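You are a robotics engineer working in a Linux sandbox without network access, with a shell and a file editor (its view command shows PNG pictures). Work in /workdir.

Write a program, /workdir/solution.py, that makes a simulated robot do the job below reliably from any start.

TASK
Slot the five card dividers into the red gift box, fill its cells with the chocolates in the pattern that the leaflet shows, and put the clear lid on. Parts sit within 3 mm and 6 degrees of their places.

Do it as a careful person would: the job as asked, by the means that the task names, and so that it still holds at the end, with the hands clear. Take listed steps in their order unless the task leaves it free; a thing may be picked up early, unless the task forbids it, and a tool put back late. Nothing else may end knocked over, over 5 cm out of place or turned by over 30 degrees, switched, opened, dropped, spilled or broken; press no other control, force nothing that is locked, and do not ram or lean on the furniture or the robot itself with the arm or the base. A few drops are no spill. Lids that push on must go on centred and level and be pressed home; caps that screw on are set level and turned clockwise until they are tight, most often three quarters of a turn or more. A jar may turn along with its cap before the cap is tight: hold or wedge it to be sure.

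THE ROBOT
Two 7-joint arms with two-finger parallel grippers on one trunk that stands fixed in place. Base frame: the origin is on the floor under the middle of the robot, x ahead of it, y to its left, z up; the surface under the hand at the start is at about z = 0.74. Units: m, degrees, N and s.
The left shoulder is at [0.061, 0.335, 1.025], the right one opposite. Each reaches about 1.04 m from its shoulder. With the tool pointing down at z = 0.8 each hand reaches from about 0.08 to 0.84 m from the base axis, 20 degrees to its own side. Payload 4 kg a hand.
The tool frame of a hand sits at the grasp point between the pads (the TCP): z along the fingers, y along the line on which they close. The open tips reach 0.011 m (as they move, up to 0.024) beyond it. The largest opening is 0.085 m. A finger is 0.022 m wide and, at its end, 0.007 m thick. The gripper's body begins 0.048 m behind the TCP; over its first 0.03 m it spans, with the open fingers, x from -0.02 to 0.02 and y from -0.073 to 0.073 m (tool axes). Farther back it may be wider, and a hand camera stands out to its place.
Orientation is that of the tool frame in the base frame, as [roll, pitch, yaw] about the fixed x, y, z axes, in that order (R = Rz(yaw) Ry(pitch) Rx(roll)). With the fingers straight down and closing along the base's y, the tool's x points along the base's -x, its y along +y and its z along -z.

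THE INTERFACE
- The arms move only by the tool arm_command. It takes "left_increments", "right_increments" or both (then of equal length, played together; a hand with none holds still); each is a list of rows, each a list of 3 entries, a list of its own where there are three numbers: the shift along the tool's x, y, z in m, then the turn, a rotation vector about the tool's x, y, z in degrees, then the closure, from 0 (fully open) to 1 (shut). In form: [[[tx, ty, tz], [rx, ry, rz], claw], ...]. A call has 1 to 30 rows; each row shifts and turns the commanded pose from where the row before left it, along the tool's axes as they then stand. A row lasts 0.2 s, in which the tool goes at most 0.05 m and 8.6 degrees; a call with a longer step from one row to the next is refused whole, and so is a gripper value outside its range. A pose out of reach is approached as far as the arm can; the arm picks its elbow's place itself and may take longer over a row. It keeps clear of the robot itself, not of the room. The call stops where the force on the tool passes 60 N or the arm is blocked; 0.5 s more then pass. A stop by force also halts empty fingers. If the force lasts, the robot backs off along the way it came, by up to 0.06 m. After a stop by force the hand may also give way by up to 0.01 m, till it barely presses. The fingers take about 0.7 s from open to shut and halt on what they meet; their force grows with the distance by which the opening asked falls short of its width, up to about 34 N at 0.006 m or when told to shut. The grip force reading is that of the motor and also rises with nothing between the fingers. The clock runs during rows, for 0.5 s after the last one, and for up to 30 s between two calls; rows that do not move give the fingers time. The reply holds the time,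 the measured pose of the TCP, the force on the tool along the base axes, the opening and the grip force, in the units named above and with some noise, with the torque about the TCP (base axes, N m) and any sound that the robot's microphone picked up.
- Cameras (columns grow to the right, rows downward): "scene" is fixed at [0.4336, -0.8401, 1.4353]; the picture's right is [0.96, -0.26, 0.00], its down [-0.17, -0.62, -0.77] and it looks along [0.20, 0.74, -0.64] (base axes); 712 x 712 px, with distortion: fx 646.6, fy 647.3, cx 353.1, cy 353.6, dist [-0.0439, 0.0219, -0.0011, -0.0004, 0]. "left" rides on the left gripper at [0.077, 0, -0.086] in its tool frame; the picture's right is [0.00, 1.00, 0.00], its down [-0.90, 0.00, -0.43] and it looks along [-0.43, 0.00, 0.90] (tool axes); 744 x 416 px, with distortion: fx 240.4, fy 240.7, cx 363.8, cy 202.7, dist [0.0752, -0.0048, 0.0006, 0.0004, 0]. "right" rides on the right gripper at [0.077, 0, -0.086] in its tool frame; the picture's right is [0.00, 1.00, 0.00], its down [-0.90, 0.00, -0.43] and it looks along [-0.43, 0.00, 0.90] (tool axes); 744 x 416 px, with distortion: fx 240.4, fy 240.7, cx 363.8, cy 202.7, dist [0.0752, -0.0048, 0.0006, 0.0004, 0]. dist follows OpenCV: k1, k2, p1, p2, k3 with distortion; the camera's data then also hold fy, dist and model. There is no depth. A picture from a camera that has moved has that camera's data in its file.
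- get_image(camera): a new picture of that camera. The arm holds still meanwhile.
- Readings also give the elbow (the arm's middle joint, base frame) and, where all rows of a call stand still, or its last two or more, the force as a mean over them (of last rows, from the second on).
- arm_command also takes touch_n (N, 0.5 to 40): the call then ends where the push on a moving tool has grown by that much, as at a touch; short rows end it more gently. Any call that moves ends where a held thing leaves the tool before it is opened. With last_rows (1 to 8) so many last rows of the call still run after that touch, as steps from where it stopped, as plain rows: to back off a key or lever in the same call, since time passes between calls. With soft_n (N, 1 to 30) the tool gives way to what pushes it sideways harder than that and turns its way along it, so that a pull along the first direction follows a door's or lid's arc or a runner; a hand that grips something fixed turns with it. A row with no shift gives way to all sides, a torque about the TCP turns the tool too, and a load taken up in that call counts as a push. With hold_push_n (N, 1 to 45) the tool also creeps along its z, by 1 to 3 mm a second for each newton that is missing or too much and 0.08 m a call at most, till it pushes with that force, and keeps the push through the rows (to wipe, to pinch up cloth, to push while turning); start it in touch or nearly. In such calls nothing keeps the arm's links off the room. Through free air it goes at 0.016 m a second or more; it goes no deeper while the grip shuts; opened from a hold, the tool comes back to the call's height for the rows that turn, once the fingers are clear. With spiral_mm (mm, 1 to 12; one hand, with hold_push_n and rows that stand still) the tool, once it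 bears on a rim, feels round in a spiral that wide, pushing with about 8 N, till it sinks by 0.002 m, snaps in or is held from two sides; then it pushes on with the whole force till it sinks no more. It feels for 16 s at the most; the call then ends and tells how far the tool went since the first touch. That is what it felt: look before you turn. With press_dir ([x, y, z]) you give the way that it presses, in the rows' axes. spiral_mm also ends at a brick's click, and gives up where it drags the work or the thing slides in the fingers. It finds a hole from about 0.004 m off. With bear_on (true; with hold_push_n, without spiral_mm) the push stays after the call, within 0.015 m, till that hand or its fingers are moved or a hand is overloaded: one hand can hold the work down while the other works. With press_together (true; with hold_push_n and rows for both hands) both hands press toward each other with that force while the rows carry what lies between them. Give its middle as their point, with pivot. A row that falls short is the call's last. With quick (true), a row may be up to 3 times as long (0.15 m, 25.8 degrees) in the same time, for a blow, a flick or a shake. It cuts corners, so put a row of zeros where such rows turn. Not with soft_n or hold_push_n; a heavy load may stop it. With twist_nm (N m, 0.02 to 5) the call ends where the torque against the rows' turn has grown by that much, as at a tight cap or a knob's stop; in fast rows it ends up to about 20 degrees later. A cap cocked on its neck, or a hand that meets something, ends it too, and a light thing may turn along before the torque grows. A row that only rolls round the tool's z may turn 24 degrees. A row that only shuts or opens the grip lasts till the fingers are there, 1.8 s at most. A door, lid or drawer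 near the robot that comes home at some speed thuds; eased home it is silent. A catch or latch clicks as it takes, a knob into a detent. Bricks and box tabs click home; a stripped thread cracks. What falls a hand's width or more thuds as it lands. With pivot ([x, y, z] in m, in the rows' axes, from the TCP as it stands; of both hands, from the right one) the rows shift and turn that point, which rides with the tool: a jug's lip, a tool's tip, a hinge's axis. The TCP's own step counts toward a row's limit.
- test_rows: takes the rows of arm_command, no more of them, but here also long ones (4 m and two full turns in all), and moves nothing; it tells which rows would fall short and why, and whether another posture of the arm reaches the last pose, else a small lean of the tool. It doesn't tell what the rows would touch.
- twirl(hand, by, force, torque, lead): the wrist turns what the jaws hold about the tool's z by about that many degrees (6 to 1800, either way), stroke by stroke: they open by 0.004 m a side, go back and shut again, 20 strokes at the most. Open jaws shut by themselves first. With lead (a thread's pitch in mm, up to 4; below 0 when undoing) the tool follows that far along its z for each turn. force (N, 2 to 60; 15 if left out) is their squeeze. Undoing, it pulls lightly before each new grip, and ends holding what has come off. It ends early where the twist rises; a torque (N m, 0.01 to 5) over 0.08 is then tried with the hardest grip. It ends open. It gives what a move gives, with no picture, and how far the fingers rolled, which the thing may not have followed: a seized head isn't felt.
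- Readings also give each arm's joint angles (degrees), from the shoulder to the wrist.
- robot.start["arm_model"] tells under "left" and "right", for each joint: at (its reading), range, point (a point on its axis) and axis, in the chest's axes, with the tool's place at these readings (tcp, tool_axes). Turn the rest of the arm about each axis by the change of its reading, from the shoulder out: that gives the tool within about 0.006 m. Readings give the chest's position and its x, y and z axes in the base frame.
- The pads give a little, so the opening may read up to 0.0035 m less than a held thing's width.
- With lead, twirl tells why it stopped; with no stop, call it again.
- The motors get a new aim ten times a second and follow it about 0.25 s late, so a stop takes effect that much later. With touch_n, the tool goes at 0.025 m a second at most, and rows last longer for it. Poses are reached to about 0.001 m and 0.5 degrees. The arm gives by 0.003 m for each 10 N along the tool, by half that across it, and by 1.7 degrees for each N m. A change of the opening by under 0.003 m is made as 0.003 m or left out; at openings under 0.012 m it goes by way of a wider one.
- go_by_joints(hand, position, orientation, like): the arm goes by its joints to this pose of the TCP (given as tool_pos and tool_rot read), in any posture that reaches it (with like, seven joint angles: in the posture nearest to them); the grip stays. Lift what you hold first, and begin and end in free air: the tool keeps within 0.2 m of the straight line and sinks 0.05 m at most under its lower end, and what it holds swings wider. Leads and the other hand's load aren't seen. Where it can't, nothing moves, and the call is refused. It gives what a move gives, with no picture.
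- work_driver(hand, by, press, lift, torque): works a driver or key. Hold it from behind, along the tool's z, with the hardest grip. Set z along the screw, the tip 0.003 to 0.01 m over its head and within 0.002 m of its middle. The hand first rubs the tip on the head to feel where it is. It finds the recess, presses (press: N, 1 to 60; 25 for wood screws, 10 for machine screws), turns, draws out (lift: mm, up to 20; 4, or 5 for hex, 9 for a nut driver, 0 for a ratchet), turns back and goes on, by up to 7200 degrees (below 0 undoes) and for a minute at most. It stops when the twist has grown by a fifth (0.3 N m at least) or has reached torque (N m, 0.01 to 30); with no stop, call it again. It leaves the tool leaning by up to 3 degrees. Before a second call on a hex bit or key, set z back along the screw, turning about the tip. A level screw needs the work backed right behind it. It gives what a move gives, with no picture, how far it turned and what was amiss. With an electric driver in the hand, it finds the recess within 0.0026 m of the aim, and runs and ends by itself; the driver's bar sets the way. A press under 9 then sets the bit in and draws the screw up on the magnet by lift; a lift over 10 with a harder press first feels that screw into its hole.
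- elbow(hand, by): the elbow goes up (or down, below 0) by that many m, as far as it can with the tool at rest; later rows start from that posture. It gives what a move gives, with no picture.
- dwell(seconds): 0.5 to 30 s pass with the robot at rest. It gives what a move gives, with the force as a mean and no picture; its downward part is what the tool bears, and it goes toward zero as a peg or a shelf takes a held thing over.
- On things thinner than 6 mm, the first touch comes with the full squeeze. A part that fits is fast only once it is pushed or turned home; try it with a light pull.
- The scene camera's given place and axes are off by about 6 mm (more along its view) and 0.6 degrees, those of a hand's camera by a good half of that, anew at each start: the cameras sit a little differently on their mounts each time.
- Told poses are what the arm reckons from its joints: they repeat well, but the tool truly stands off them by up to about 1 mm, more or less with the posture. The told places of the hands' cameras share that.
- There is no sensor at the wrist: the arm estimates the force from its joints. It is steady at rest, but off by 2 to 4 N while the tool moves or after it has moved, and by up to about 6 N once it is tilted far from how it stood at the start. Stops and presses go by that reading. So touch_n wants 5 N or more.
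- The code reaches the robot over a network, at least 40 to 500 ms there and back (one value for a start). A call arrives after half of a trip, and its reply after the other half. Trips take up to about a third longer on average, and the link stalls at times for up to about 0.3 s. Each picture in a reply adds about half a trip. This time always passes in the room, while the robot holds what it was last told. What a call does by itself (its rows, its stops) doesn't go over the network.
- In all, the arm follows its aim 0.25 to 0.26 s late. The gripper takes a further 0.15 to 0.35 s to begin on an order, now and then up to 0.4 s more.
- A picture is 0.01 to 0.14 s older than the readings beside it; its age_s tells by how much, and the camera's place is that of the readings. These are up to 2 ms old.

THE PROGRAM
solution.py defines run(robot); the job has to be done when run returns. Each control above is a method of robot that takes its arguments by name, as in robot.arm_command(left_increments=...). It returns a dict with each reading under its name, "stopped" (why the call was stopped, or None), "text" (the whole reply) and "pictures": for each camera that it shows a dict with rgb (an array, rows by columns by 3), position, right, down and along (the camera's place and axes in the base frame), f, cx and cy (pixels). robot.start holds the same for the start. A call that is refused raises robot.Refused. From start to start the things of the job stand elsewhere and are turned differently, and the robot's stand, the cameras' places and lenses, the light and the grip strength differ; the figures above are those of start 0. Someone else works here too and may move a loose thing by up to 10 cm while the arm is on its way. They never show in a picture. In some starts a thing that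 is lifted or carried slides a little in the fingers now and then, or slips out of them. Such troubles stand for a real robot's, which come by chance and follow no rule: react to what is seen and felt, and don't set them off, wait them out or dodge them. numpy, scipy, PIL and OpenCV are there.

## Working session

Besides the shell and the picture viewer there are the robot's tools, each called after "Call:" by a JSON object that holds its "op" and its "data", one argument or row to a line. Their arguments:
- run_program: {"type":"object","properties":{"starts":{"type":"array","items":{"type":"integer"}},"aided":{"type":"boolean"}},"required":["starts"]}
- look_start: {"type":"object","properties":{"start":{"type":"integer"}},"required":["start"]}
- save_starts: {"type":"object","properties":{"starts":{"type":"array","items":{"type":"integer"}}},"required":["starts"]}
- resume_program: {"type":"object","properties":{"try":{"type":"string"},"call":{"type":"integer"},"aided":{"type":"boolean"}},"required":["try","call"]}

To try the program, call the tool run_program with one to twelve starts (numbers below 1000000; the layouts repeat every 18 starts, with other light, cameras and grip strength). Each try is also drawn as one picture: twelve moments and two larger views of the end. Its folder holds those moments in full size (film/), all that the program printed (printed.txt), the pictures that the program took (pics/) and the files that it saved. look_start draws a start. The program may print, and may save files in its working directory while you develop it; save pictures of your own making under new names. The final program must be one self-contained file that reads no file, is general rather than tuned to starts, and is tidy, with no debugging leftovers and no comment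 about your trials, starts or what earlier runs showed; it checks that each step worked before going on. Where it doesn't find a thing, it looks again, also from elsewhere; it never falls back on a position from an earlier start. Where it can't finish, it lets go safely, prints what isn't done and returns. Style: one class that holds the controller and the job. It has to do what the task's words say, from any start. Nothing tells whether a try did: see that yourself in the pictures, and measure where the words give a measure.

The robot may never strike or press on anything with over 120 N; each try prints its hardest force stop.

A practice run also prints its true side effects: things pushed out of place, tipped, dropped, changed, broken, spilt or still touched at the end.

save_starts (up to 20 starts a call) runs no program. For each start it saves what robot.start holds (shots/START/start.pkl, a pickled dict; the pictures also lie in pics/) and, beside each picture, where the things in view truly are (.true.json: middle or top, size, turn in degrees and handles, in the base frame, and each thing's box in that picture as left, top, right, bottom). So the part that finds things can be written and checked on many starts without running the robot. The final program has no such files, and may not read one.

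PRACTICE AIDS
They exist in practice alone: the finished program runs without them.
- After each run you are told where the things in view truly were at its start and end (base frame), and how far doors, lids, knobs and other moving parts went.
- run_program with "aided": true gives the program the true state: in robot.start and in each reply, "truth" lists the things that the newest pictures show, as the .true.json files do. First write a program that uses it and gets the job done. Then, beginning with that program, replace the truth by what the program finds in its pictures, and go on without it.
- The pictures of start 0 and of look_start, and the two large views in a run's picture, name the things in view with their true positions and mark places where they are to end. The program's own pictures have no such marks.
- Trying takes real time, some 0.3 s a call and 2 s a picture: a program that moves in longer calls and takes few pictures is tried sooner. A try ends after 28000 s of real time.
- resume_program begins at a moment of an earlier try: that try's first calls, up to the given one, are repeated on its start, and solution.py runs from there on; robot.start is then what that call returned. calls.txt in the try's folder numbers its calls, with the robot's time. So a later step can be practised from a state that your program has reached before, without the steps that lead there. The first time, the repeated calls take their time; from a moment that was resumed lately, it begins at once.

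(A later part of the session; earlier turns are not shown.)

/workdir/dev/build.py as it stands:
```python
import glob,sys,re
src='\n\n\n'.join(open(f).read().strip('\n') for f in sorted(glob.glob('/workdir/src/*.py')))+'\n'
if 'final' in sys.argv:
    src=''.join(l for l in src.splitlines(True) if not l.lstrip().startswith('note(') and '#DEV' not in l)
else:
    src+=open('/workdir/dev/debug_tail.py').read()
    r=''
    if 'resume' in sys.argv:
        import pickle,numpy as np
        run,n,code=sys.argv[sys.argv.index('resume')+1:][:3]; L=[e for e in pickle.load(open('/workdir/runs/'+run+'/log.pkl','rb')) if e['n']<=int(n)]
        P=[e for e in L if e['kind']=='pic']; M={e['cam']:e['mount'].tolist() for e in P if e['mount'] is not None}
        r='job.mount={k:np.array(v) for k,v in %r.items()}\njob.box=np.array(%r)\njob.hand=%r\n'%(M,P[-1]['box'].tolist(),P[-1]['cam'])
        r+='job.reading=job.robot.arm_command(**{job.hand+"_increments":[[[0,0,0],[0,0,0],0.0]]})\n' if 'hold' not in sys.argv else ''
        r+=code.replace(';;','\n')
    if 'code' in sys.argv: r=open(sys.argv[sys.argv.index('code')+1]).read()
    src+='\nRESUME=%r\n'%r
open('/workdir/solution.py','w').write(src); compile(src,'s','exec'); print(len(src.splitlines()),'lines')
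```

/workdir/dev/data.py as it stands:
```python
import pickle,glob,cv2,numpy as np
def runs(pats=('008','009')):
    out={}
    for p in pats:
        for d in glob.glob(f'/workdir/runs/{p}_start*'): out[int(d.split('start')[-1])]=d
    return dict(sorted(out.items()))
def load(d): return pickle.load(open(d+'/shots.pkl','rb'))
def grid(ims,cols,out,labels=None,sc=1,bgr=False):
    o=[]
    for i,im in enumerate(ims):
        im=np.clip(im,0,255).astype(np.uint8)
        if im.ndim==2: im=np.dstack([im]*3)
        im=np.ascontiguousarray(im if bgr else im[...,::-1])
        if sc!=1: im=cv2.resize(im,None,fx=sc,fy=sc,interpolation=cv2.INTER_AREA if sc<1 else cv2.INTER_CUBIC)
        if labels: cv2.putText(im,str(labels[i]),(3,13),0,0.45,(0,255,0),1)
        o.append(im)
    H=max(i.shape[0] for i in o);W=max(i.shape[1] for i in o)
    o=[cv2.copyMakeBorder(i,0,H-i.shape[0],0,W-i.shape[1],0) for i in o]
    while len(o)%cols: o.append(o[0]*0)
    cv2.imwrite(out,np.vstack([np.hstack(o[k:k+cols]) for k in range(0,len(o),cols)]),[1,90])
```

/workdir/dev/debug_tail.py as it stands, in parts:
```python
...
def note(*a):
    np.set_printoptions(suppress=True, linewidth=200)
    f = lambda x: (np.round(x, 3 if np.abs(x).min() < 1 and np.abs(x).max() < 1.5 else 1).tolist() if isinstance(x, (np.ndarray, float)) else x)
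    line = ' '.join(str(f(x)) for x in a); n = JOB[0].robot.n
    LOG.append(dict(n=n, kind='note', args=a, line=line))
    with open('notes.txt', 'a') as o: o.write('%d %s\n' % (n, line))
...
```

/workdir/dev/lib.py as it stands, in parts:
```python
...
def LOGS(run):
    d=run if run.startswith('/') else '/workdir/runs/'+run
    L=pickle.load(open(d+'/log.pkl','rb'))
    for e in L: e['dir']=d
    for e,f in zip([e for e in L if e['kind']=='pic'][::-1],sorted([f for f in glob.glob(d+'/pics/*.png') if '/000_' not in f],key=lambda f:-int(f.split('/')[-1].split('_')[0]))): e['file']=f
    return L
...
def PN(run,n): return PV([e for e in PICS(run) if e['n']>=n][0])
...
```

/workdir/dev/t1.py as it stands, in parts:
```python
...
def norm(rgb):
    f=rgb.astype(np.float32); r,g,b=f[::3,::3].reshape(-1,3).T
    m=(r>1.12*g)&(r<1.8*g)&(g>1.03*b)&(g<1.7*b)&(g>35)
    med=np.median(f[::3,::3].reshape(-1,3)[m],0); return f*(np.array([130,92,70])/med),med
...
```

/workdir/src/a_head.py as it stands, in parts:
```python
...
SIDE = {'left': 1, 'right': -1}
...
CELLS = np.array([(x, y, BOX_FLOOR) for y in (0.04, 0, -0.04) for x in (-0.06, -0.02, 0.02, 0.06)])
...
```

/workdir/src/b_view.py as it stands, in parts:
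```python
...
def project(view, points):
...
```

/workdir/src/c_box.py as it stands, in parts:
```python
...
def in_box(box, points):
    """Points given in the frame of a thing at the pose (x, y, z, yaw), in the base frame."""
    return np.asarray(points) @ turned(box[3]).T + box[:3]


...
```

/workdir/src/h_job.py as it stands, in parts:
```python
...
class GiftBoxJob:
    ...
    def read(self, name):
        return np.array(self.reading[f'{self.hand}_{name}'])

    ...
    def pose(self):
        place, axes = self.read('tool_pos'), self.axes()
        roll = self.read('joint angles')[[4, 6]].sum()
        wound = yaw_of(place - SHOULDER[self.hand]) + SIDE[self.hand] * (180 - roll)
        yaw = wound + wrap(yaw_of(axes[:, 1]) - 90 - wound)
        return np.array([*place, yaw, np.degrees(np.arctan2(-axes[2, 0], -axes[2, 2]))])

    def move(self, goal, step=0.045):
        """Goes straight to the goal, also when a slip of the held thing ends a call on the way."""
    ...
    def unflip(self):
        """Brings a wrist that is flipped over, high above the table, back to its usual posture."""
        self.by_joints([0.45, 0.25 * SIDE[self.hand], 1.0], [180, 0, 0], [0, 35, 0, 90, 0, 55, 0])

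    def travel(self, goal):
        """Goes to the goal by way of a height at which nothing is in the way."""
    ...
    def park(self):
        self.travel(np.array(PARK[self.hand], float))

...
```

Call:
{"op": "run_program", "data": {
  "starts": [132,138,140,141,142,143],
  "aided": true
}}

```text
start 132: the program ran to its end; ended at 2792 s after 2557 calls; force stops 0; side effects: none; picture: runs/038_start132/film.png
truly, at the start (base frame, m): red gift box middle [0.448, 0.066, 0.751], turned -178.0 degrees; long card divider middle [0.59, 0.315, 0.756], turned -120.0 degrees; long card divider middle [0.535, 0.347, 0.756], turned -120.0 degrees; short card divider middle [0.48, 0.379, 0.756], turned -120.0 degrees; short card divider middle [0.507, 0.363, 0.756], turned -120.0 degrees; short card divider middle [0.563, 0.331, 0.756], turned -120.0 degrees; dark chocolate middle [0.686, 0.187, 0.752], turned -87.0 degrees; dark chocolate middle [0.759, -0.351, 0.752], turned 132.0 degrees; dark chocolate middle [0.817, -0.174, 0.752], turned 141.0 degrees; dark chocolate middle [0.819, -0.058, 0.752], turned 78.0 degrees; raspberry chocolate middle [0.837, -0.003, 0.751], turned 91.0 degrees; raspberry chocolate middle [0.758, -0.01, 0.751], turned 159.0 degrees; raspberry chocolate middle [0.504, -0.275, 0.751], turned 91.0 degrees; raspberry chocolate middle [0.501, -0.209, 0.751], turned 6.0 degrees; white truffle middle [0.739, 0.093, 0.752], turned -13.0 degrees; white truffle middle [0.706, -0.082, 0.764], turned -141.0 degrees
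truly, at the end (base frame, m): red gift box middle [0.448, 0.067, 0.751], turned -178.0 degrees; long card divider middle [0.448, 0.087, 0.752], turned -178.0 degrees; long card divider middle [0.448, 0.047, 0.752], turned -178.0 degrees; short card divider middle [0.488, 0.068, 0.752], turned -91.0 degrees; short card divider middle [0.407, 0.065, 0.752], turned -90.0 degrees; short card divider middle [0.448, 0.067, 0.752], turned -89.0 degrees; dark chocolate middle [0.387, 0.105, 0.756], turned -58.0 degrees; dark chocolate middle [0.469, 0.068, 0.756], turned 126.0 degrees; dark chocolate middle [0.508, 0.028, 0.756], turned -85.0 degrees; dark chocolate middle [0.427, 0.066, 0.756], turned 59.0 degrees; raspberry chocolate middle [0.507, 0.07, 0.755], turned 49.0 degrees; raspberry chocolate middle [0.388, 0.064, 0.755], turned -178.0 degrees; raspberry chocolate middle [0.47, 0.029, 0.755], turned 72.0 degrees; raspberry chocolate middle [0.427, 0.105, 0.755], turned 2.0 degrees; white truffle middle [0.493, 0.042, 0.772], turned -165.0 degrees; white truffle middle [0.466, 0.108, 0.756], turned -150.0 degrees
FAILED RuntimeError('no more white chocolates were found')

start 138: the program ran to its end; ended at 1633 s after 1076 calls; force stops 0; side effects: none; picture: runs/038_start138/film.png
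truly, at the start (base frame, m): red gift box middle [0.646, 0.077, 0.751], turned -92.0 degrees; long card divider middle [0.644, 0.278, 0.756], turned -89.0 degrees; long card divider middle [0.58, 0.277, 0.756], turned -89.0 degrees; short card divider middle [0.516, 0.276, 0.756], turned -89.0 degrees; short card divider middle [0.548, 0.277, 0.756], turned -89.0 degrees; short card divider middle [0.612, 0.278, 0.756], turned -89.0 degrees; dark chocolate middle [0.775, -0.076, 0.757], turned -31.0 degrees; dark chocolate middle [0.811, -0.022, 0.752], turned -135.0 degrees; dark chocolate middle [0.668, -0.07, 0.764], turned -109.0 degrees; dark chocolate middle [0.513, 0.104, 0.752], turned -22.0 degrees; raspberry chocolate middle [0.747, -0.257, 0.763], turned -142.0 degrees; raspberry chocolate middle [0.513, -0.022, 0.751], turned -40.0 degrees; raspberry chocolate middle [0.674, -0.323, 0.751], turned -33.0 degrees; raspberry chocolate middle [0.756, -0.344, 0.751], turned -104.0 degrees; white truffle middle [0.588, -0.243, 0.764], turned -116.0 degrees; white truffle middle [0.577, -0.16, 0.764], turned 162.0 degrees
truly, at the end (base frame, m): red gift box middle [0.644, 0.075, 0.751], turned -91.0 degrees; long card divider middle [0.664, 0.074, 0.752], turned -91.0 degrees; long card divider middle [0.624, 0.074, 0.752], turned -91.0 degrees; short card divider middle [0.643, 0.034, 0.752], turned 0.0 degrees; short card divider middle [0.645, 0.115, 0.752], turned 0.0 degrees; short card divider middle [0.644, 0.074, 0.752], turned 0.0 degrees; dark chocolate middle [0.685, 0.133, 0.756], turned -97.0 degrees; dark chocolate middle [0.603, 0.015, 0.756], turned -144.0 degrees; dark chocolate middle [0.644, 0.094, 0.756], turned 90.0 degrees;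 dark chocolate middle [0.643, 0.053, 0.756], turned -19.0 degrees; raspberry chocolate middle [0.685, 0.094, 0.755], turned -135.0 degrees; raspberry chocolate middle [0.605, 0.055, 0.755], turned -28.0 degrees; raspberry chocolate middle [0.642, 0.015, 0.755], turned -65.0 degrees; raspberry chocolate middle [0.645, 0.135, 0.755], turned -151.0 degrees; white truffle middle [0.683, 0.053, 0.756], turned -56.0 degrees; white truffle middle [0.604, 0.095, 0.756], turned 167.0 degrees

start 140: the program ran to its end; ended at 2104 s after 1208 calls; force stops 0; side effects: none; picture: runs/038_start140/film.png
truly, at the start (base frame, m): red gift box middle [0.435, 0.194, 0.751], turned 109.0 degrees; long card divider middle [0.732, 0.301, 0.756], turned -74.0 degrees; long card divider middle [0.671, 0.284, 0.756], turned -74.0 degrees; short card divider middle [0.609, 0.266, 0.756], turned -74.0 degrees; short card divider middle [0.64, 0.275, 0.756], turned -74.0 degrees; short card divider middle [0.702, 0.292, 0.756], turned -74.0 degrees; dark chocolate middle [0.488, -0.195, 0.752], turned -128.0 degrees; dark chocolate middle [0.729, -0.191, 0.752], turned 91.0 degrees; dark chocolate middle [0.505, -0.026, 0.752], turned -37.0 degrees; dark chocolate middle [0.563, -0.376, 0.752], turned 7.0 degrees; raspberry chocolate middle [0.572, -0.018, 0.751], turned -56.0 degrees; raspberry chocolate middle [0.734, -0.359, 0.751], turned -123.0 degrees; raspberry chocolate middle [0.73, -0.093, 0.751], turned 177.0 degrees; raspberry chocolate middle [0.474, -0.321, 0.751], turned -115.0 degrees; white truffle middle [0.781, -0.31, 0.754], turned -118.0 degrees; white truffle middle [0.565, -0.262, 0.764], turned 109.0 degrees
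truly, at the end (base frame, m): red gift box middle [0.435, 0.194, 0.751], turned 109.0 degrees; long card divider middle [0.455, 0.2, 0.752], turned -71.0 degrees; long card divider middle [0.416, 0.187, 0.752], turned -71.0 degrees; short card divider middle [0.435, 0.194, 0.752], turned -161.0 degrees; short card divider middle [0.423, 0.232, 0.752], turned -161.0 degrees; short card divider middle [0.448, 0.155, 0.752], turned -160.0 degrees; dark chocolate middle [0.429, 0.213, 0.756], turned -113.0 degrees; dark chocolate middle [0.417, 0.124, 0.756], turned 69.0 degrees; dark chocolate middle [0.44, 0.174, 0.756], turned -47.0 degrees; dark chocolate middle [0.453, 0.264, 0.756], turned -10.0 degrees; raspberry chocolate middle [0.404, 0.162, 0.755], turned -51.0 degrees; raspberry chocolate middle [0.415, 0.251, 0.755], turned -120.0 degrees; raspberry chocolate middle [0.455, 0.137, 0.755], turned 149.0 degrees; raspberry chocolate middle [0.465, 0.225, 0.755], turned 170.0 degrees; white truffle middle [0.39, 0.2, 0.756], turned -131.0 degrees; white truffle middle [0.48, 0.189, 0.756], turned 96.0 degrees

start 141: the program ran to its end; ended at 1423 s after 975 calls; force stops 0; side effects: none; picture: runs/038_start141/film.png
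truly, at the start (base frame, m): red gift box middle [0.485, 0.173, 0.751], turned -1.0 degrees; long card divider middle [0.633, 0.414, 0.756], turned -59.0 degrees; long card divider middle [0.579, 0.381, 0.756], turned -59.0 degrees; short card divider middle [0.524, 0.348, 0.756], turned -59.0 degrees; short card divider middle [0.551, 0.365, 0.756], turned -59.0 degrees; short card divider middle [0.606, 0.398, 0.756], turned -59.0 degrees; dark chocolate middle [0.76, -0.105, 0.752], turned -37.0 degrees; dark chocolate middle [0.475, -0.022, 0.752], turned 177.0 degrees; dark chocolate middle [0.556, -0.012, 0.752], turned -58.0 degrees; dark chocolate middle [0.502, -0.101, 0.752], turned -175.0 degrees; raspberry chocolate middle [0.648, -0.01, 0.751], turned -14.0 degrees; raspberry chocolate middle [0.49, -0.143, 0.751], turned -171.0 degrees; raspberry chocolate middle [0.501, -0.329, 0.751], turned -22.0 degrees; raspberry chocolate middle [0.463, -0.212, 0.751], turned 136.0 degrees; white truffle middle [0.694, -0.098, 0.764], turned -23.0 degrees; white truffle middle [0.693, -0.295, 0.764], turned -139.0 degrees
truly, at the end (base frame, m): red gift box middle [0.485, 0.173, 0.751], turned -1.0 degrees; long card divider middle [0.484, 0.152, 0.752], turned -2.0 degrees; long card divider middle [0.486, 0.193, 0.752], turned -1.0 degrees; short card divider middle [0.526, 0.171, 0.752], turned -92.0 degrees; short card divider middle [0.485, 0.173, 0.752], turned -92.0 degrees; short card divider middle [0.445, 0.173, 0.752], turned -94.0 degrees; dark chocolate middle [0.505, 0.173, 0.756], turned -56.0 degrees; dark chocolate middle [0.426, 0.212, 0.756], turned 146.0 degrees; dark chocolate middle [0.544, 0.13, 0.756], turned -94.0 degrees;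 dark chocolate middle [0.465, 0.173, 0.756], turned 148.0 degrees; raspberry chocolate middle [0.425, 0.175, 0.755], turned -7.0 degrees; raspberry chocolate middle [0.504, 0.132, 0.755], turned 153.0 degrees; raspberry chocolate middle [0.545, 0.171, 0.755], turned -3.0 degrees; raspberry chocolate middle [0.466, 0.212, 0.755], turned 140.0 degrees; white truffle middle [0.464, 0.133, 0.756], turned -64.0 degrees; white truffle middle [0.506, 0.211, 0.756], turned -165.0 degrees

start 142: the program ran to its end; ended at 3606 s after 2710 calls; force stops 0; side effects: none; picture: runs/038_start142/film.png
truly, at the start (base frame, m): red gift box middle [0.552, 0.09, 0.751], turned -177.0 degrees; long card divider middle [0.591, 0.347, 0.756], turned -106.0 degrees; long card divider middle [0.529, 0.365, 0.756], turned -106.0 degrees; short card divider middle [0.468, 0.382, 0.756], turned -106.0 degrees; short card divider middle [0.498, 0.373, 0.756], turned -106.0 degrees; short card divider middle [0.56, 0.356, 0.756], turned -106.0 degrees; dark chocolate middle [0.486, 0.209, 0.752], turned 150.0 degrees; dark chocolate middle [0.747, 0.049, 0.752], turned -83.0 degrees; dark chocolate middle [0.74, -0.291, 0.752], turned -137.0 degrees; dark chocolate middle [0.535, -0.21, 0.764], turned 72.0 degrees; raspberry chocolate middle [0.768, -0.213, 0.751], turned 129.0 degrees; raspberry chocolate middle [0.568, -0.086, 0.763], turned -85.0 degrees; raspberry chocolate middle [0.678, 0.132, 0.751], turned 180.0 degrees; raspberry chocolate middle [0.477, -0.281, 0.751], turned -55.0 degrees; white truffle middle [0.598, -0.314, 0.752], turned -48.0 degrees; white truffle middle [0.577, -0.264, 0.752], turned -119.0 degrees
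truly, at the end (base frame, m): red gift box middle [0.539, 0.09, 0.751], turned -179.0 degrees; long card divider middle [0.539, 0.117, 0.752], turned -179.0 degrees; long card divider middle [0.539, 0.07, 0.752], turned -179.0 degrees; short card divider middle [0.586, 0.097, 0.763], turned -102.0 degrees; short card divider middle [0.504, 0.095, 0.763], turned -100.0 degrees; short card divider middle [0.541, 0.09, 0.761], turned -88.0 degrees; dark chocolate middle [0.598, 0.051, 0.756], turned 31.0 degrees; dark chocolate middle [0.391, 0.028, 0.752], turned -95.0 degrees; dark chocolate middle [0.478, 0.131, 0.756], turned -136.0 degrees; dark chocolate middle [0.401, 0.073, 0.753], turned 169.0 degrees; raspberry chocolate middle [0.768, -0.213, 0.751], turned 129.0 degrees; raspberry chocolate middle [0.478, 0.089, 0.755], turned -34.0 degrees; raspberry chocolate middle [0.632, 0.22, 0.751], turned -156.0 degrees; raspberry chocolate middle [0.45, -0.082, 0.751], turned -42.0 degrees; white truffle middle [0.598, -0.314, 0.752], turned -48.0 degrees; white truffle middle [0.519, 0.049, 0.756], turned -73.0 degrees
FAILED RuntimeError('too many attempts came to nothing')

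start 143: the program ran to its end; ended at 1304 s after 900 calls; force stops 0; side effects: none; picture: runs/038_start143/film.png
truly, at the start (base frame, m): red gift box middle [0.539, 0.114, 0.751], turned 91.0 degrees; long card divider middle [0.63, 0.398, 0.756], turned -70.0 degrees; long card divider middle [0.57, 0.376, 0.756], turned -70.0 degrees; short card divider middle [0.509, 0.354, 0.756], turned -70.0 degrees; short card divider middle [0.54, 0.365, 0.756], turned -70.0 degrees; short card divider middle [0.6, 0.387, 0.756], turned -70.0 degrees; dark chocolate middle [0.475, -0.032, 0.752], turned 177.0 degrees; dark chocolate middle [0.7, -0.345, 0.752], turned -71.0 degrees; dark chocolate middle [0.56, -0.19, 0.764], turned 115.0 degrees; dark chocolate middle [0.603, -0.085, 0.764], turned 113.0 degrees; raspberry chocolate middle [0.692, -0.02, 0.751], turned -6.0 degrees; raspberry chocolate middle [0.724, -0.16, 0.756], turned -51.0 degrees; raspberry chocolate middle [0.454, -0.159, 0.751], turned 80.0 degrees; raspberry chocolate middle [0.556, -0.072, 0.763], turned 92.0 degrees; white truffle middle [0.488, -0.224, 0.752], turned -126.0 degrees; white truffle middle [0.498, -0.102, 0.752], turned -43.0 degrees
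truly, at the end (base frame, m): red gift box middle [0.54, 0.113, 0.751], turned 91.0 degrees; long card divider middle [0.56, 0.114, 0.752], turned -89.0 degrees; long card divider middle [0.52, 0.113, 0.752], turned -89.0 degrees; short card divider middle [0.539, 0.154, 0.752], turned 1.0 degrees; short card divider middle [0.54, 0.073, 0.752], turned 2.0 degrees; dark chocolate middle [0.5, 0.053, 0.756], turned -179.0 degrees; dark chocolate middle [0.578, 0.173, 0.756], turned -97.0 degrees; dark chocolate middle [0.539, 0.133, 0.756], turned 114.0 degrees; dark chocolate middle [0.539, 0.092, 0.756], turned 111.0 degrees; raspberry chocolate middle [0.538, 0.174, 0.755], turned -23.0 degrees; raspberry chocolate middle [0.579, 0.133, 0.755], turned 121.0 degrees; raspberry chocolate middle [0.499, 0.093, 0.755], turned 76.0 degrees; raspberry chocolate middle [0.54, 0.053, 0.755], turned 93.0 degrees; white truffle middle [0.58, 0.093, 0.756], turned -151.0 degrees; white truffle middle [0.499, 0.131, 0.756], turned -3.0 degrees; gold praline middle [0.498, 0.171, 0.756], turned 6.0 degrees
```

```bash
cd /workdir/dev; LIM=1300 python rep3.py 038 | sed 's/\(ex[dpwg]([-0-9.]*,no) \)\{3,\}/NO* /g'
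```

```text
== 038_start132
stage 
252 DROP[51,-22,99] 260:c6d=- exd(-0.9,no) 
314 DROP[61,-41,100] 322:c11d=d~6 
331 SLIP[159,-45,131] 336:c11d=- NO* 
436 DROP[65,-219,99] 444:c8g=- exg(1.0,no) 
527 DROP[-21,-129,99] 535:c4p=- stage touch3 NO* 
819 DROP[58,-27,99] 830:c9w=- NO* exw(0.8,ok) NO* exw(0.4,ok) exw(-0.4,ok) NOTFOUND 967:c0d=N~ G33 979:c0d=N~ G34 991:c0d=N~ NOTFOUND 1013:c5d=N~ G33 1025:c5d=N~ G33 1037:c5d=w~6 G33 1049:c5d=w~5 G33 1061:c5d=d~3 G33 1073:c5d=w~ G33 1085:c5d=d~3 G33 1097:c5d=d~3 G33 1109:c5d=d3 1128:c11d=d~ G34 1140:c11d=d~ G33 1156:c8g=w~9 G33 1170:c1p=w~5 G33 1182:c1p=w~6 G33 1194:c1p=w~6 G33 1206:c1p=w~6 G33 1218:c1p=w~9 G33 1230:c1p=w~6 G33 1242:c1p=w~7 G33 1254:c1p=w~7 G33 1274:c2w=w~ G33 1286:c2w=w~ G33 1298:c2w=w~ G33 1310:c2w=w~ G33 1322:c2w=w~ G33 1334:c2w=w~ G33 1346:c2w=w~ G33 1358:c2w=w~ G33 1370:c2w=w~ G33 1382:c2w=w~ G32 1394:c2w=w~ G32 1406:c2w=w~ G33 1418:c9w=- e ... o) exw(-0.9,no) exw(-0.4,no) NOTFOUND 
2557 FAILED RuntimeError: no more white chocolates were found
== 038_start138

198 DROP[-49,-23,99] 206:c5d=- 
249 DROP[-24,-4,100] 258:c6d=- exd(-1.0,no) exd(-0.3,ok) stage touch5 exd(-1.0,ok) stage exd(0.0,ok) stage 375:c6d=d3 388:c6d=d3 NO* exd(-0.6,ok) 
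445 DROP[30,119,99] exd(-0.9,no) exd(0.0,ok) stage 550:c3g=g2 554:c3g=g2 
685 DROP[-289,-94,100] 694:c10p=- exp(-0.9,ok) exp(-0.3,no) exp(-1.0,ok) exp(-0.9,ok) exp(0.5,ok) exp(0.9,ok) 815:c3g=g2 823:c7p=- NO* exp(0.9,ok) exp(0.0,no) exp(-1.0,ok) stage exp(-1.0,ok) stage exp(0.0,ok) stage 1036:c3g=g2 ly31 ly31 
1063 DROP[0,4,92] lid[-2,1,0,0,2]
== 038_start140

31 SLIP[0,19,45] 
162 DROP[-493,60,100] 170:c0d=- exd(-0.9,no) 
230 DROP[-20,1,72] NO* 
322 DROP[-287,16,100] 331:c11d=- NO* exd(-1.0,ok) 
363 SLIP[-212,-22,99] exd(0.0,ok) stage touch15 G44 touch15 G44 NO* touch15 G44 touch14 G44 exg(1.0,no) touch14 G44 touch15 G44 exg(0.9,no) touch14 G44 touch13 G44 656:c8g=- exg(0.9,no) touch13 G44 touch13 G44 exg(0.9,no) touch8 touch14 G44 exg(0.9,no) exg(1.0,no) 
857 DROP[-283,80,99] 864:c7p=- exp(-0.3,no) exp(-0.5,ok) NO* exp(0.0,ok) touch5 stage 
1003 DROP[-203,33,102] 1011:c2w=- NO* exw(-0.8,ok) stage exw(-0.1,ok) stage exw(-1.0,no) ly31 
1196 DROP[-85,-99,100] lid[0,0,0,1,2]
== 038_start141

165 DROP[-60,40,72] NO* 
337 DROP[114,-27,100] 344:c3g=- NO* 
497 DROP[-20,40,100] 505:c1p=- exp(1.0,ok) exp(-0.5,no) exp(0.2,no) exp(-1.0,ok) NO* exp(1.0,ok) exp(-1.0,ok) NO* NOTFOUND 771:c9w=p~7 stage 
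781 DROP[-18,-122,65] 790:c9w=- exw(-0.9,no) 834:c8g=g3 854:c10p=- exp(-0.1,ok) G29 stage ly31 ly31 
953 DROP[161,41,100] lid[1,-1,0,-1,3]
== 038_start142

257 DROP[-19,-1,99] 265:c5d=d~8 274:c5d=w~3 touch8 287:c5d=d~11 stage 304:c5d=w~ touch12 G34 315:c5d=- touch9 stage stage touch15 354:c5d=- touch9 stage stage touch15 393:c5d=- touch9 stage stage 431:c5d=- touch9 stage 464:c5d=- touch9 stage 500:c5d=- touch9 stage 534:c5d=- touch9 stage touch7 stage 606:c6d=- touch7 stage 640:c6d=- touch7 stage 674:c6d=- touch7 stage 706:c6d=- touch7 stage 743:c6d=- touch7 stage 775:c6d=- touch7 stage 811:c6d=- touch7 stage 849:c6d=- touch7 stage 885:c6d=- touch7 stage 921:c6d=- touch7 stage 961:c6d=- touch7 stage NO* exd(-0.5,ok) exd(-0.9,no) exd(-0.3,ok) exd(-0.6,no) exd(-0.5,ok) NO* exd(-1.0,ok) stage 
1136 DROP[-139,-96,100] exd(-0.5,no) exd(-1.0,no) 1213:c3g=w~8 touch16 G33 1224:c3g=w9 1235:c3g=w~9 touch16 G34 1246:c3g=w~9 1257:c3g=w~9 touch16 G33 1267:c3g=w9 1277:c3g=w~8 1288:c3g=w~6 touch12 G32 1298:c3g=w~7 1310:c3g=w~5 touch12 G33 1321:c3g=w~7 1331:c3g=w~5 touch12 G33 1367:c1p=w~7 1376:c1p=w~8 touch15 G33 1387:c1p=w~8 1397:c1p=w~7 touch13 G33 1407:c1p=w~7 1417:c1p=w~6 touch15 G33 1428:c1p=w~5 1 ... 5 2692:c6d=w~5 touch12 G33 2702:c6d=w~6 
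2710 FAILED RuntimeError: too many attempts came to nothing
== 038_start143

187 DROP[-100,-27,100] 195:c5d=- NO* 
352 DROP[-62,-39,101] 362:c8g=g7 375:c8g=g6 446:c7p=N~ 459:c7p=- exp(0.9,ok) 
475 DROP[-179,-37,103] exp(0.1,no) exp(0.0,no) exp(-1.0,ok) exp(0.1,no) exp(1.0,ok) exp(-1.0,ok) NO* exp(0.0,ok) 
603 DROP[-321,121,100] NO* exp(0.9,ok) NO* exp(-0.1,ok) G29 stage touch3 
761 DROP[-178,8,99] 768:c9w=- NO* exw(0.8,ok) ly31 ly31 
888 DROP[67,-214,100] lid[-1,0,0,0,1]
```

```bash
cd /workdir/dev; python - <<'E'
from lib import *
ims=[];lab=[]
for run,ns in (('038_start132',[829,966,1012,1036,1169]),('038_start142',[264,273,286,303,314])):
    for n in ns:
        v=PN(run,n); b=v.box; 
        im=v.rgb.copy()
        for c in in_box(b,CELLS): cv2.circle(im,tuple(np.int32(project(v,c))),3,(0,255,0),1)
        u=np.int32(project(v,b[:3])); x0=np.clip(u[0]-150,0,744-300); y0=np.clip(u[1]-150,0,416-300)
        ims.append(im[y0:y0+300,x0:x0+300]); lab.append('%s %d %s'%(run[-3:],v.n,v.tag))
grid(ims,5,'/workdir/v/a.jpg',lab,1.1)
E
sed -n '/^819 /,/^1013 /p' ../runs/038_start132/notes.txt | grep -v "rim\|content" | cut -c1-150 | head -40;  sed -n '/^257 /,/^330 /p' ../runs/038_start142/notes.txt | cut -c1-150 | head -24
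```

```text
819 STOPPED INJECTED: the held thing left the tool
830 cell 9 white None None
836 examine white [0.52, 0.321, 0.757] [537.9, 318.3, 749.4] [0.017, -0.318, -0.948] -0.087
844 examine white [0.811, -0.047, 0.757] [788.6, -45.9, 762.2] [-0.174, 0.0, -0.985] -0.255
851 examine white [0.751, -0.338, 0.757] [721.6, -314.9, 767.6] [-0.403, 0.319, -0.858] -0.196
857 examine white [0.48, 0.026, 0.757] [453.8, 34.4, 777.0] [-0.631, 0.134, 0.764] 0.253
857 grip 6.9 [0.4, 0.0, 0.8, -212.0, -35.0] 3.4
864 gripped 22.4 [0.3, -0.0, 18.1]
873 examine white [0.454, 0.034, 0.777] [436.3, 35.4, 759.0] [0.0, 0.0, 1.0] 0.622
888 examine white [0.737, 0.093, 0.757] [734.5, 94.7, 771.1] [-0.259, 0.0, -0.966] -0.32
895 examine white [0.71, -0.086, 0.757] [732.8, -63.1, 750.8] [0.017, 0.318, -0.948] -0.049
903 examine white [0.811, -0.047, 0.757] [805.5, -44.0, 750.7] [-0.148, 0.0, -0.989] -0.265
909 examine white [0.751, -0.338, 0.757] [720.9, -313.2, 788.5] [-0.48, 0.141, -0.866] -0.114
915 examine white [0.414, 0.024, 0.757] [436.2, 27.7, 755.5] [0.0, 0.0, 1.0] 0.738
928 examine white [0.405, 0.084, 0.757] [408.0, 90.0, 759.0] [0.349, 0.155, -0.924] 0.04
934 examine white [0.414, 0.024, 0.757] [420.9, 31.2, 751.2] [0.0, 0.0, 1.0] 0.369
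942 TEXT right hand out of reach, approached as far as the arm can: row 7 (row 7: joint 1 at its end (1 is at the shoulder); short by 0.023 m and 1.0 
944 TEXT right hand out of reach, approached as far as the arm can: row 1 (row 1: joint 1 at its end (1 is at the shoulder); short by 0.035 m and 1.0 
946 TEXT right hand out of reach, approached as far as the arm can: row 2 (row 2: joint 1 at its end (1 is at the shoulder); short by 0.038 m and 1.0 
947 examine white [0.439, 0.025, 0.757] [447.6, 31.6, 748.0] [0.0, 0.0, 1.0] 0.775
948 TEXT right hand out of reach, approached as far as the arm can: row 1 (row 1: joint 1 at its end (1 is at the shoulder); short by 0.035 m and 1.0 
950 TEXT right hand out of reach, approached as far as the arm can: row 1 (row 1: joint 1 at its end (1 is at the shoulder); short by 0.036 m and 0.0 
952 TEXT right hand out of reach, approached as far as the arm can: row 1 (row 1: joint 1 at its end (1 is at the shoulder); short by 0.043 m and 1.0 
953 examine white [0.405, 0.084, 0.757] [410.7, 51.0, 748.0] [-0.632, -0.643, 0.431] 0.716
954 TEXT right hand out of reach, approached as far as the arm can: row 1 (row 1: joint 1 at its end (1 is at the shoulder); short by 0.04 m and 1.0 d
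956 TEXT right hand out of reach, approached as far as the arm can: row 1 (row 1: joint 1 at its end (1 is at the shoulder); short by 0.036 m and 1.0 
958 TEXT right hand out of reach, approached as far as the arm can: row 1 (row 1: joint 1 at its end (1 is at the shoulder); short by 0.042 m and 1.0 
959 examine white [0.446, 0.061, 0.757] [438.6, 38.7, 748.2] [0.0, 0.0, 1.0] 0.855
960 TEXT right hand out of reach, approached as far as the arm can: row 1 (row 1: joint 1 at its end (1 is at the shoulder); short by 0.035 m and 1.0 
962 TEXT right hand out of reach, approached as far as the arm can: row 1 (row 1: joint 1 at its end (1 is at the shoulder); short by 0.042 m and 1.0 
964 TEXT right hand out of reach, approached as far as the arm can: row 1 (row 1: joint 1 at its end (1 is at the shoulder); short by 0.042 m and 2.0 
965 examine white [0.517, 0.047, 0.757] [493.3, 51.7, 757.6] [-0.897, 0.0, -0.442] 0.254
965 NOTFOUND no more white chocolates were found
966 TEXT right hand out of reach, approached as far as the arm can: row 1 (row 1: joint 1 at its end (1 is at the shoulder); short by 0.04 m and 1.0 d
967 cell 0 dark (None, False) [0.0, 0.0]
969 TEXT right hand out of reach, approached as far as the arm can: row 1 (row 1: joint 1 at its end (1 is at the shoulder); short by 0.019 m and 7.0 
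970 TEXT right hand out of reach, approached as far as the arm can: row 1 (row 1: joint 1 at its end (1 is at the shoulder); short by 0.02 m and 7.0 d
971 TEXT right hand out of reach, approached as far as the arm can: row 1 (row 1: joint 1 at its end (1 is at the shoulder); short by 0.019 m and 7.0 
972 TEXT right hand out of reach, approached as far as the arm can: row 1 (row 1: joint 1 at its end (1 is at the shoulder); short by 0.02 m and 7.0 d
973 TEXT right hand out of reach, approached as far as the arm can: row 1 (row 1: joint 1 at its end (1 is at the shoulder); short by 0.019 m and 7.0 
257 STOPPED INJECTED: the held thing left the tool
265 cell 5 dark ('dark', np.False_) [6.3, 4.9]
270 gripped 25.8 [0.0, 0.0, 26.9]
274 rim 0.02388215 False False
274 cell 5 dark ('white', False) [-3.0, -1.1]
280 touch 8.4
282 gripped 21.8 [-0.9, -0.0, 37.9]
287 cell 5 dark ('dark', np.False_) [7.3, 8.6]
292 gripped 27.2 [-0.1, 0.0, 27.9]
295 stage [0.392, 0.1, 0.779, -0.0, 0.0] 0.0 1.0
298 touch 0.383
304 rim 0.014472008 False True
304 cell 5 dark ('white', False) [-0.249, -0.904]
310 touch 12.1
311 gripped 33.7 [0.2, 0.0, 40.2]
315 rim 0.013372421 True True
315 cell 5 dark None None
321 examine dark [0.479, 0.206, 0.757] [485.6, 209.5, 753.0] [0.0, 0.0, 1.0] 0.776
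321 grip 0.013 [0.5, 0.2, 0.8, -90.0, 0.0] None
329 gripped 27.2 [-0.1, 0.0, 21.2]
339 touch 8.7
343 stage [0.4, 0.1, 0.8, -140.0, 0.0] 27.0 1.0
345 stage [0.4, 0.1, 0.8, -140.0, 0.0] 10.0 1.0
348 touch 14.9
```

View /workdir/v/a.jpg

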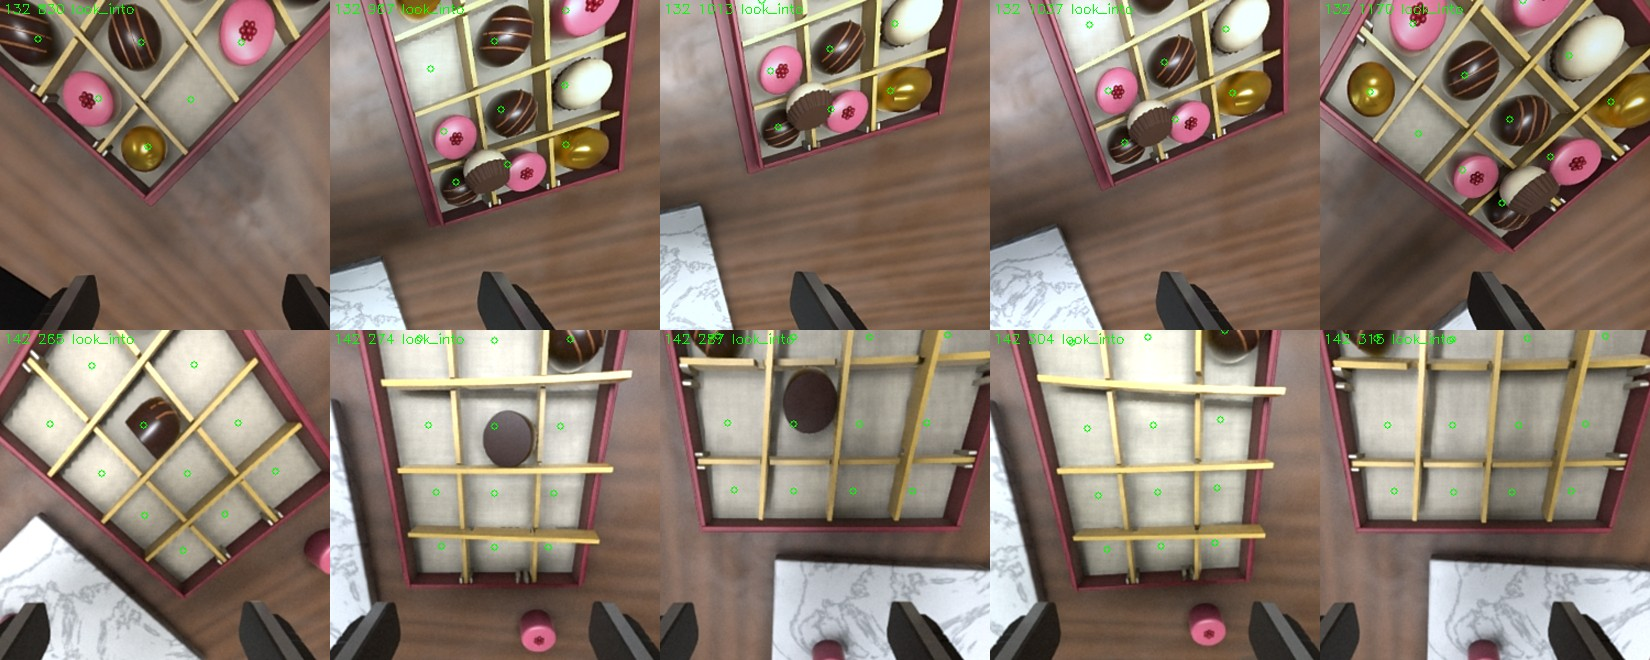

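```bash
cd /workdir/dev; python - <<'E'
from lib import *
L=LOGS('038_start132')
print([ (j['range']) for j in pickle.load(open(glob.glob('/workdir/shots/0/start.pkl')[0],'rb'))['arm_model']['right']['joints']] if 0 else '')
m=pickle.load(open('/workdir/shots/0/start.pkl','rb'))['arm_model']['right']; print({k:(v if k not in('joints',) else [j['range'] for j in v]) for k,v in m.items() if k=='joints'} or m.keys())
for e in L:
    if e['kind']=='arm' and 905<e['n']<950 and e['n']%2: r=e['reading']; print(e['n'],np.round(r['right_tool_pos'],2),np.round(r['right_tool_rot']),np.round(r['right_joint angles']),np.round(r['right_elbow'],2))
for rs in (['033'],['037','038']):
  for h in SIDE:
    J=np.array([e['reading'][h+'_joint angles'] for r in rs for run in glob.glob('/workdir/runs/'+r+'*') for e in LOGS(run) if e['kind']=='arm' and e['n']<930])
    print(rs,h,*[np.percentile(J[:,k],[0,1,50,99,100]).round() for k in (0,2,4)])
E
grep -c "at its end" ../runs/03[3-8]*/notes.txt | grep -v ":0"
```

```text
dict_keys(['at', 'range', 'point', 'axis', 'slides', 'tcp', 'tool_axes'])
917 [ 0.28 -0.52  1.02] [180.  -0. -20.] [ 44. -10.  76. 114.  11.  69.   8.] [ 0.02 -0.38  1.44]
919 [ 0.28 -0.52  1.02] [180.  -0. -20.] [ 44. -10.  76. 114.  11.  69.   8.] [ 0.02 -0.38  1.44]
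921 [ 0.28 -0.52  1.02] [180.  -0. -20.] [ 44. -10.  76. 114.  11.  69.   8.] [ 0.02 -0.38  1.44]
923 [ 0.28 -0.52  1.02] [180.  -0. -20.] [ 44. -10.  76. 114.  11.  69.   8.] [ 0.02 -0.38  1.44]
925 [ 0.28 -0.52  1.02] [180.  -0. -20.] [ 44. -10.  76. 114.  11.  69.   8.] [ 0.02 -0.38  1.44]
927 [ 0.28 -0.52  1.02] [180.  -0. -20.] [ 44. -10.  76. 114.  11.  69.   8.] [ 0.02 -0.38  1.44]
929 [ 0.28 -0.52  1.02] [180.  -0. -20.] [ 44. -10.  76. 114.  11.  69.   8.] [ 0.02 -0.38  1.44]
931 [ 0.28 -0.52  1.02] [180.  -0. -20.] [ 44. -10.  76. 114.  11.  69.   8.] [ 0.02 -0.38  1.44]
933 [ 0.28 -0.52  1.02] [180.  -0. -20.] [ 44. -10.  76. 114.  11.  69.   8.] [ 0.02 -0.38  1.44]
935 [ 0.28 -0.52  1.02] [180.  -0. -20.] [ 44. -10.  76. 114.  11.  69.   8.] [ 0.02 -0.38  1.44]
['033'] left [-51. -25.   5.  47.  78.] [-66. -38.  14.  41.  85.] [-42. -29.   3.  34. 134.]
['033'] right [-97. -76.  -3.  72.  92.] [-80. -50. -13.  25.  31.] [-168.  -21.    1.   46.   81.]
['037', '038'] left [-176. -137.   18.   61.   93.] [-131. -113.   20.  125.  125.] [-176. -164.    3.   39.   85.]
['037', '038'] right [-117. -101.    6.   64.   98.] [-116. -114.   -5.   77.   88.] [-155.  -48.    1.   67.  161.]
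../runs/034_start132/notes.txt:3182
../runs/035_start123/notes.txt:3
../runs/037_start138/notes.txt:21
../runs/038_start132/notes.txt:1020
```

```bash
cd /workdir/dev; python - <<'E'
from lib import *
m=pickle.load(open('/workdir/shots/0/start.pkl','rb'))['arm_model']; print(m['right']['range'],m['left']['range'])
L=LOGS('038_start132')
for e in L:
    if e['kind']=='arm' and 935<e['n']<950: r=e['reading']; print(e['n'],np.round(r['right_tool_pos'],2),np.round(r['right_tool_rot']),np.round(r['right_joint angles']),np.round(r['right_elbow'],2))
last=None
for run in ['038_start132','033_start120','033_start125','038_start140']:
  o=[];last=None
  for e in LOGS(run):
    if e['kind']=='arm' and e['n']<940:
        r=e['reading']
        if np.linalg.norm(np.array(r['right_tool_pos'])-[0.28,-0.52,1.02])<0.01:
            j=np.round(r['right_joint angles']).astype(int).tolist()
            if j!=last: o.append((e['n'],j[:3])); last=j
  print(run,o)
for run in sorted(glob.glob('/workdir/runs/033*')):
    for h in SIDE:
        J=np.array([e['reading'][h+'_joint angles'] for e in LOGS(run) if e['kind']=='arm']); print(run[-3:],h[0],int(J[:,1].min()),int(abs(J[:,2]).max()),end=' | ')
E
```

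```text
[[-175.0, 175.0], [-126.0, 126.0], [-175.0, 175.0], [2.0, 145.0], [-175.0, 175.0], [-117.0, 117.0], [-175.0, 175.0]] [[-175.0, 175.0], [-126.0, 126.0], [-175.0, 175.0], [2.0, 145.0], [-175.0, 175.0], [-117.0, 117.0], [-175.0, 175.0]]
936 [ 0.35 -0.23  1.02] [180.   0. 170.] [127. -34.  74. 111.  33.  81. 108.] [ 0.21 -0.51  1.38]
938 [ 0.5  -0.25  1.02] [180.  -1. 165.] [144. -44.  95.  88.  44.  89. 116.] [ 0.3  -0.49  1.33]
940 [ 0.61 -0.25  1.  ] [-180.   10.  165.] [152. -49. 102.  78.  56.  84. 119.] [ 0.34 -0.46  1.31]
942 [ 0.53 -0.04  0.87] [180.   3. 165.] [175. -69.  94.  82.  71.  89.  88.] [ 0.45 -0.35  1.18]
944 [ 0.53 -0.04  0.87] [180.   2. 164.] [175. -69.  94.  82.  71.  89.  88.] [ 0.45 -0.35  1.18]
946 [ 0.5  -0.04  0.86] [180.   2. 165.] [175. -69.  94.  88.  71.  87.  82.] [ 0.45 -0.35  1.18]
948 [ 0.5  -0.04  0.86] [180.   2. 165.] [175. -69.  94.  88.  71.  87.  82.] [ 0.45 -0.35  1.18]
038_start132 [(1, [-59, 0, -17]), (2, [-59, 0, -18]), (6, [-59, 0, -17]), (112, [-58, 0, -17]), (113, [-59, 0, -17]), (115, [-58, 0, -17]), (149, [-31, 0, 11]), (159, [-31, 0, 10]), (165, [-31, 0, 11]), (167, [-31, 0, 10]), (170, [-31, 0, 11]), (171, [-31, 0, 10]), (182, [-31, 0, 11]), (288, [-8, -1, 33]), (289, [-8, -1, 33]), (371, [-16, -1, 25]), (802, [27, -4, 65]), (829, [27, -4, 65]), (831, [27, -4, 65]), (880, [16, -3, 56]), (916, [44, -10, 76])]
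033_start120 [(1, [-62, 0, -20]), (68, [-61, 0, -20]), (280, [-52, 0, -10]), (446, [-50, 0, -10]), (447, [-50, 0, -10]), (564, [-44, 0, -3])]
033_start125 [(1, [-60, 0, -19]), (526, [-25, -1, 16])]
038_start140 [(1, [-59, 0, -18]), (4, [-59, 0, -18]), (6, [-59, 0, -18]), (240, [-6, -2, 34]), (254, [-9, -1, 32]), (255, [-9, -1, 32]), (477, [-22, 0, 20]), (478, [-21, 0, 20])]
120 l -8 40 | 120 r 0 60 | 121 l -8 42 | 121 r -1 58 | 122 l -9 39 | 122 r -1 36 | 123 l -8 63 | 123 r -1 45 | 124 l -7 51 | 124 r -1 40 | 125 l -8 66 | 125 r -1 58 | 126 l -10 43 | 126 r -1 45 | 127 l -15 57 | 127 r -1 65 | 128 l -8 37 | 128 r 0 58 | 129 l -8 43 | 129 r 0 72 | 130 l -7 84 | 130 r 0 80 | 131 l -8 45 | 131 r -1 56 | 
```

```bash
cd /workdir; cat > /tmp/x.py <<'E'
job.hand='right'
J=lambda t: note(t,job.pose(),job.read('joint angles'),job.read('elbow'),job.reading['t'])
J('before')
job.move(np.array([0.45, -0.25, 1.0, job.pose()[3], 0])); J('up')
job.unflip(); J('unflipped')
job.park(); J('park')
job.travel(np.array([0.45,0.0,0.86,-15,0.])); J('again')
E
python dev/build.py resume 038_start132 946 "$(cat /tmp/x.py)"
```

```text
1741 lines
```

Call:
{"op": "resume_program", "data": {
  "try": "runs/038_start132",
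  "call": 946
}}

```text
start 132: the program ran to its end; ended at 1306 s after 5 calls; force stops 0; side effects: none; picture: runs/039_start132/film.png
truly, at the start (base frame, m): red gift box middle [0.448, 0.066, 0.751], turned -178.0 degrees; long card divider middle [0.59, 0.315, 0.756], turned -120.0 degrees; long card divider middle [0.535, 0.347, 0.756], turned -120.0 degrees; short card divider middle [0.48, 0.379, 0.756], turned -120.0 degrees; short card divider middle [0.507, 0.363, 0.756], turned -120.0 degrees; short card divider middle [0.563, 0.331, 0.756], turned -120.0 degrees; dark chocolate middle [0.686, 0.187, 0.752], turned -87.0 degrees; dark chocolate middle [0.759, -0.351, 0.752], turned 132.0 degrees; dark chocolate middle [0.817, -0.174, 0.752], turned 141.0 degrees; dark chocolate middle [0.819, -0.058, 0.752], turned 78.0 degrees; raspberry chocolate middle [0.837, -0.003, 0.751], turned 91.0 degrees; raspberry chocolate middle [0.758, -0.01, 0.751], turned 159.0 degrees; raspberry chocolate middle [0.504, -0.275, 0.751], turned 91.0 degrees; raspberry chocolate middle [0.501, -0.209, 0.751], turned 6.0 degrees; white truffle middle [0.739, 0.093, 0.752], turned -13.0 degrees; white truffle middle [0.706, -0.082, 0.764], turned -141.0 degrees
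truly, at the end (base frame, m): red gift box middle [0.448, 0.067, 0.751], turned -178.0 degrees; long card divider middle [0.448, 0.087, 0.752], turned -178.0 degrees; long card divider middle [0.448, 0.047, 0.752], turned -178.0 degrees; short card divider middle [0.488, 0.068, 0.752], turned -91.0 degrees; short card divider middle [0.407, 0.065, 0.752], turned -90.0 degrees; short card divider middle [0.448, 0.067, 0.752], turned -89.0 degrees; dark chocolate middle [0.387, 0.105, 0.756], turned -58.0 degrees; dark chocolate middle [0.469, 0.068, 0.756], turned 126.0 degrees; dark chocolate middle [0.508, 0.028, 0.756], turned -85.0 degrees; dark chocolate middle [0.427, 0.066, 0.756], turned 59.0 degrees; raspberry chocolate middle [0.507, 0.07, 0.755], turned 49.0 degrees; raspberry chocolate middle [0.388, 0.064, 0.755], turned -178.0 degrees; raspberry chocolate middle [0.47, 0.029, 0.755], turned 72.0 degrees; raspberry chocolate middle [0.427, 0.105, 0.755], turned 2.0 degrees; white truffle middle [0.493, 0.042, 0.772], turned -165.0 degrees; white truffle middle [0.466, 0.108, 0.756], turned -150.0 degrees
```

```bash
cd /workdir; cut -c1-220 runs/039_start132/notes.txt
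```

```text
1 before [0.5, -0.0, 0.9, -15.4, 1.5] [175.3, -69.2, 93.8, 88.4, 70.6, 86.7, 82.1] [0.451, -0.35, 1.18] 1289.3
2 up [0.5, -0.3, 1.0, -15.3, -0.1] [141.9, -58.1, 72.6, 99.2, 55.1, 99.5, 95.6] [0.345, -0.541, 1.252] 1291.2
3 JOINTS None [-1.7, 15.9, -17.0, 97.4, 5.1, 67.5, -16.7] 1298.3
3 unflipped [0.4, -0.2, 1.0, -180.0, -0.0] [-1.7, 15.9, -17.0, 97.4, 5.1, 67.5, -16.7] [0.173, -0.339, 1.43] 1298.3
4 park [0.3, -0.5, 1.0, -199.9, -0.0] [-33.4, -0.4, 7.8, 112.1, 0.0, 68.3, 21.3] [0.055, -0.333, 1.446] 1300.6
5 again [0.5, 0.0, 0.9, -15.1, -0.0] [17.6, 44.2, -38.8, 87.7, 30.6, 58.9, 100.5] [0.339, -0.249, 1.329] 1305.9
5 END t=1306 cpu=1
```

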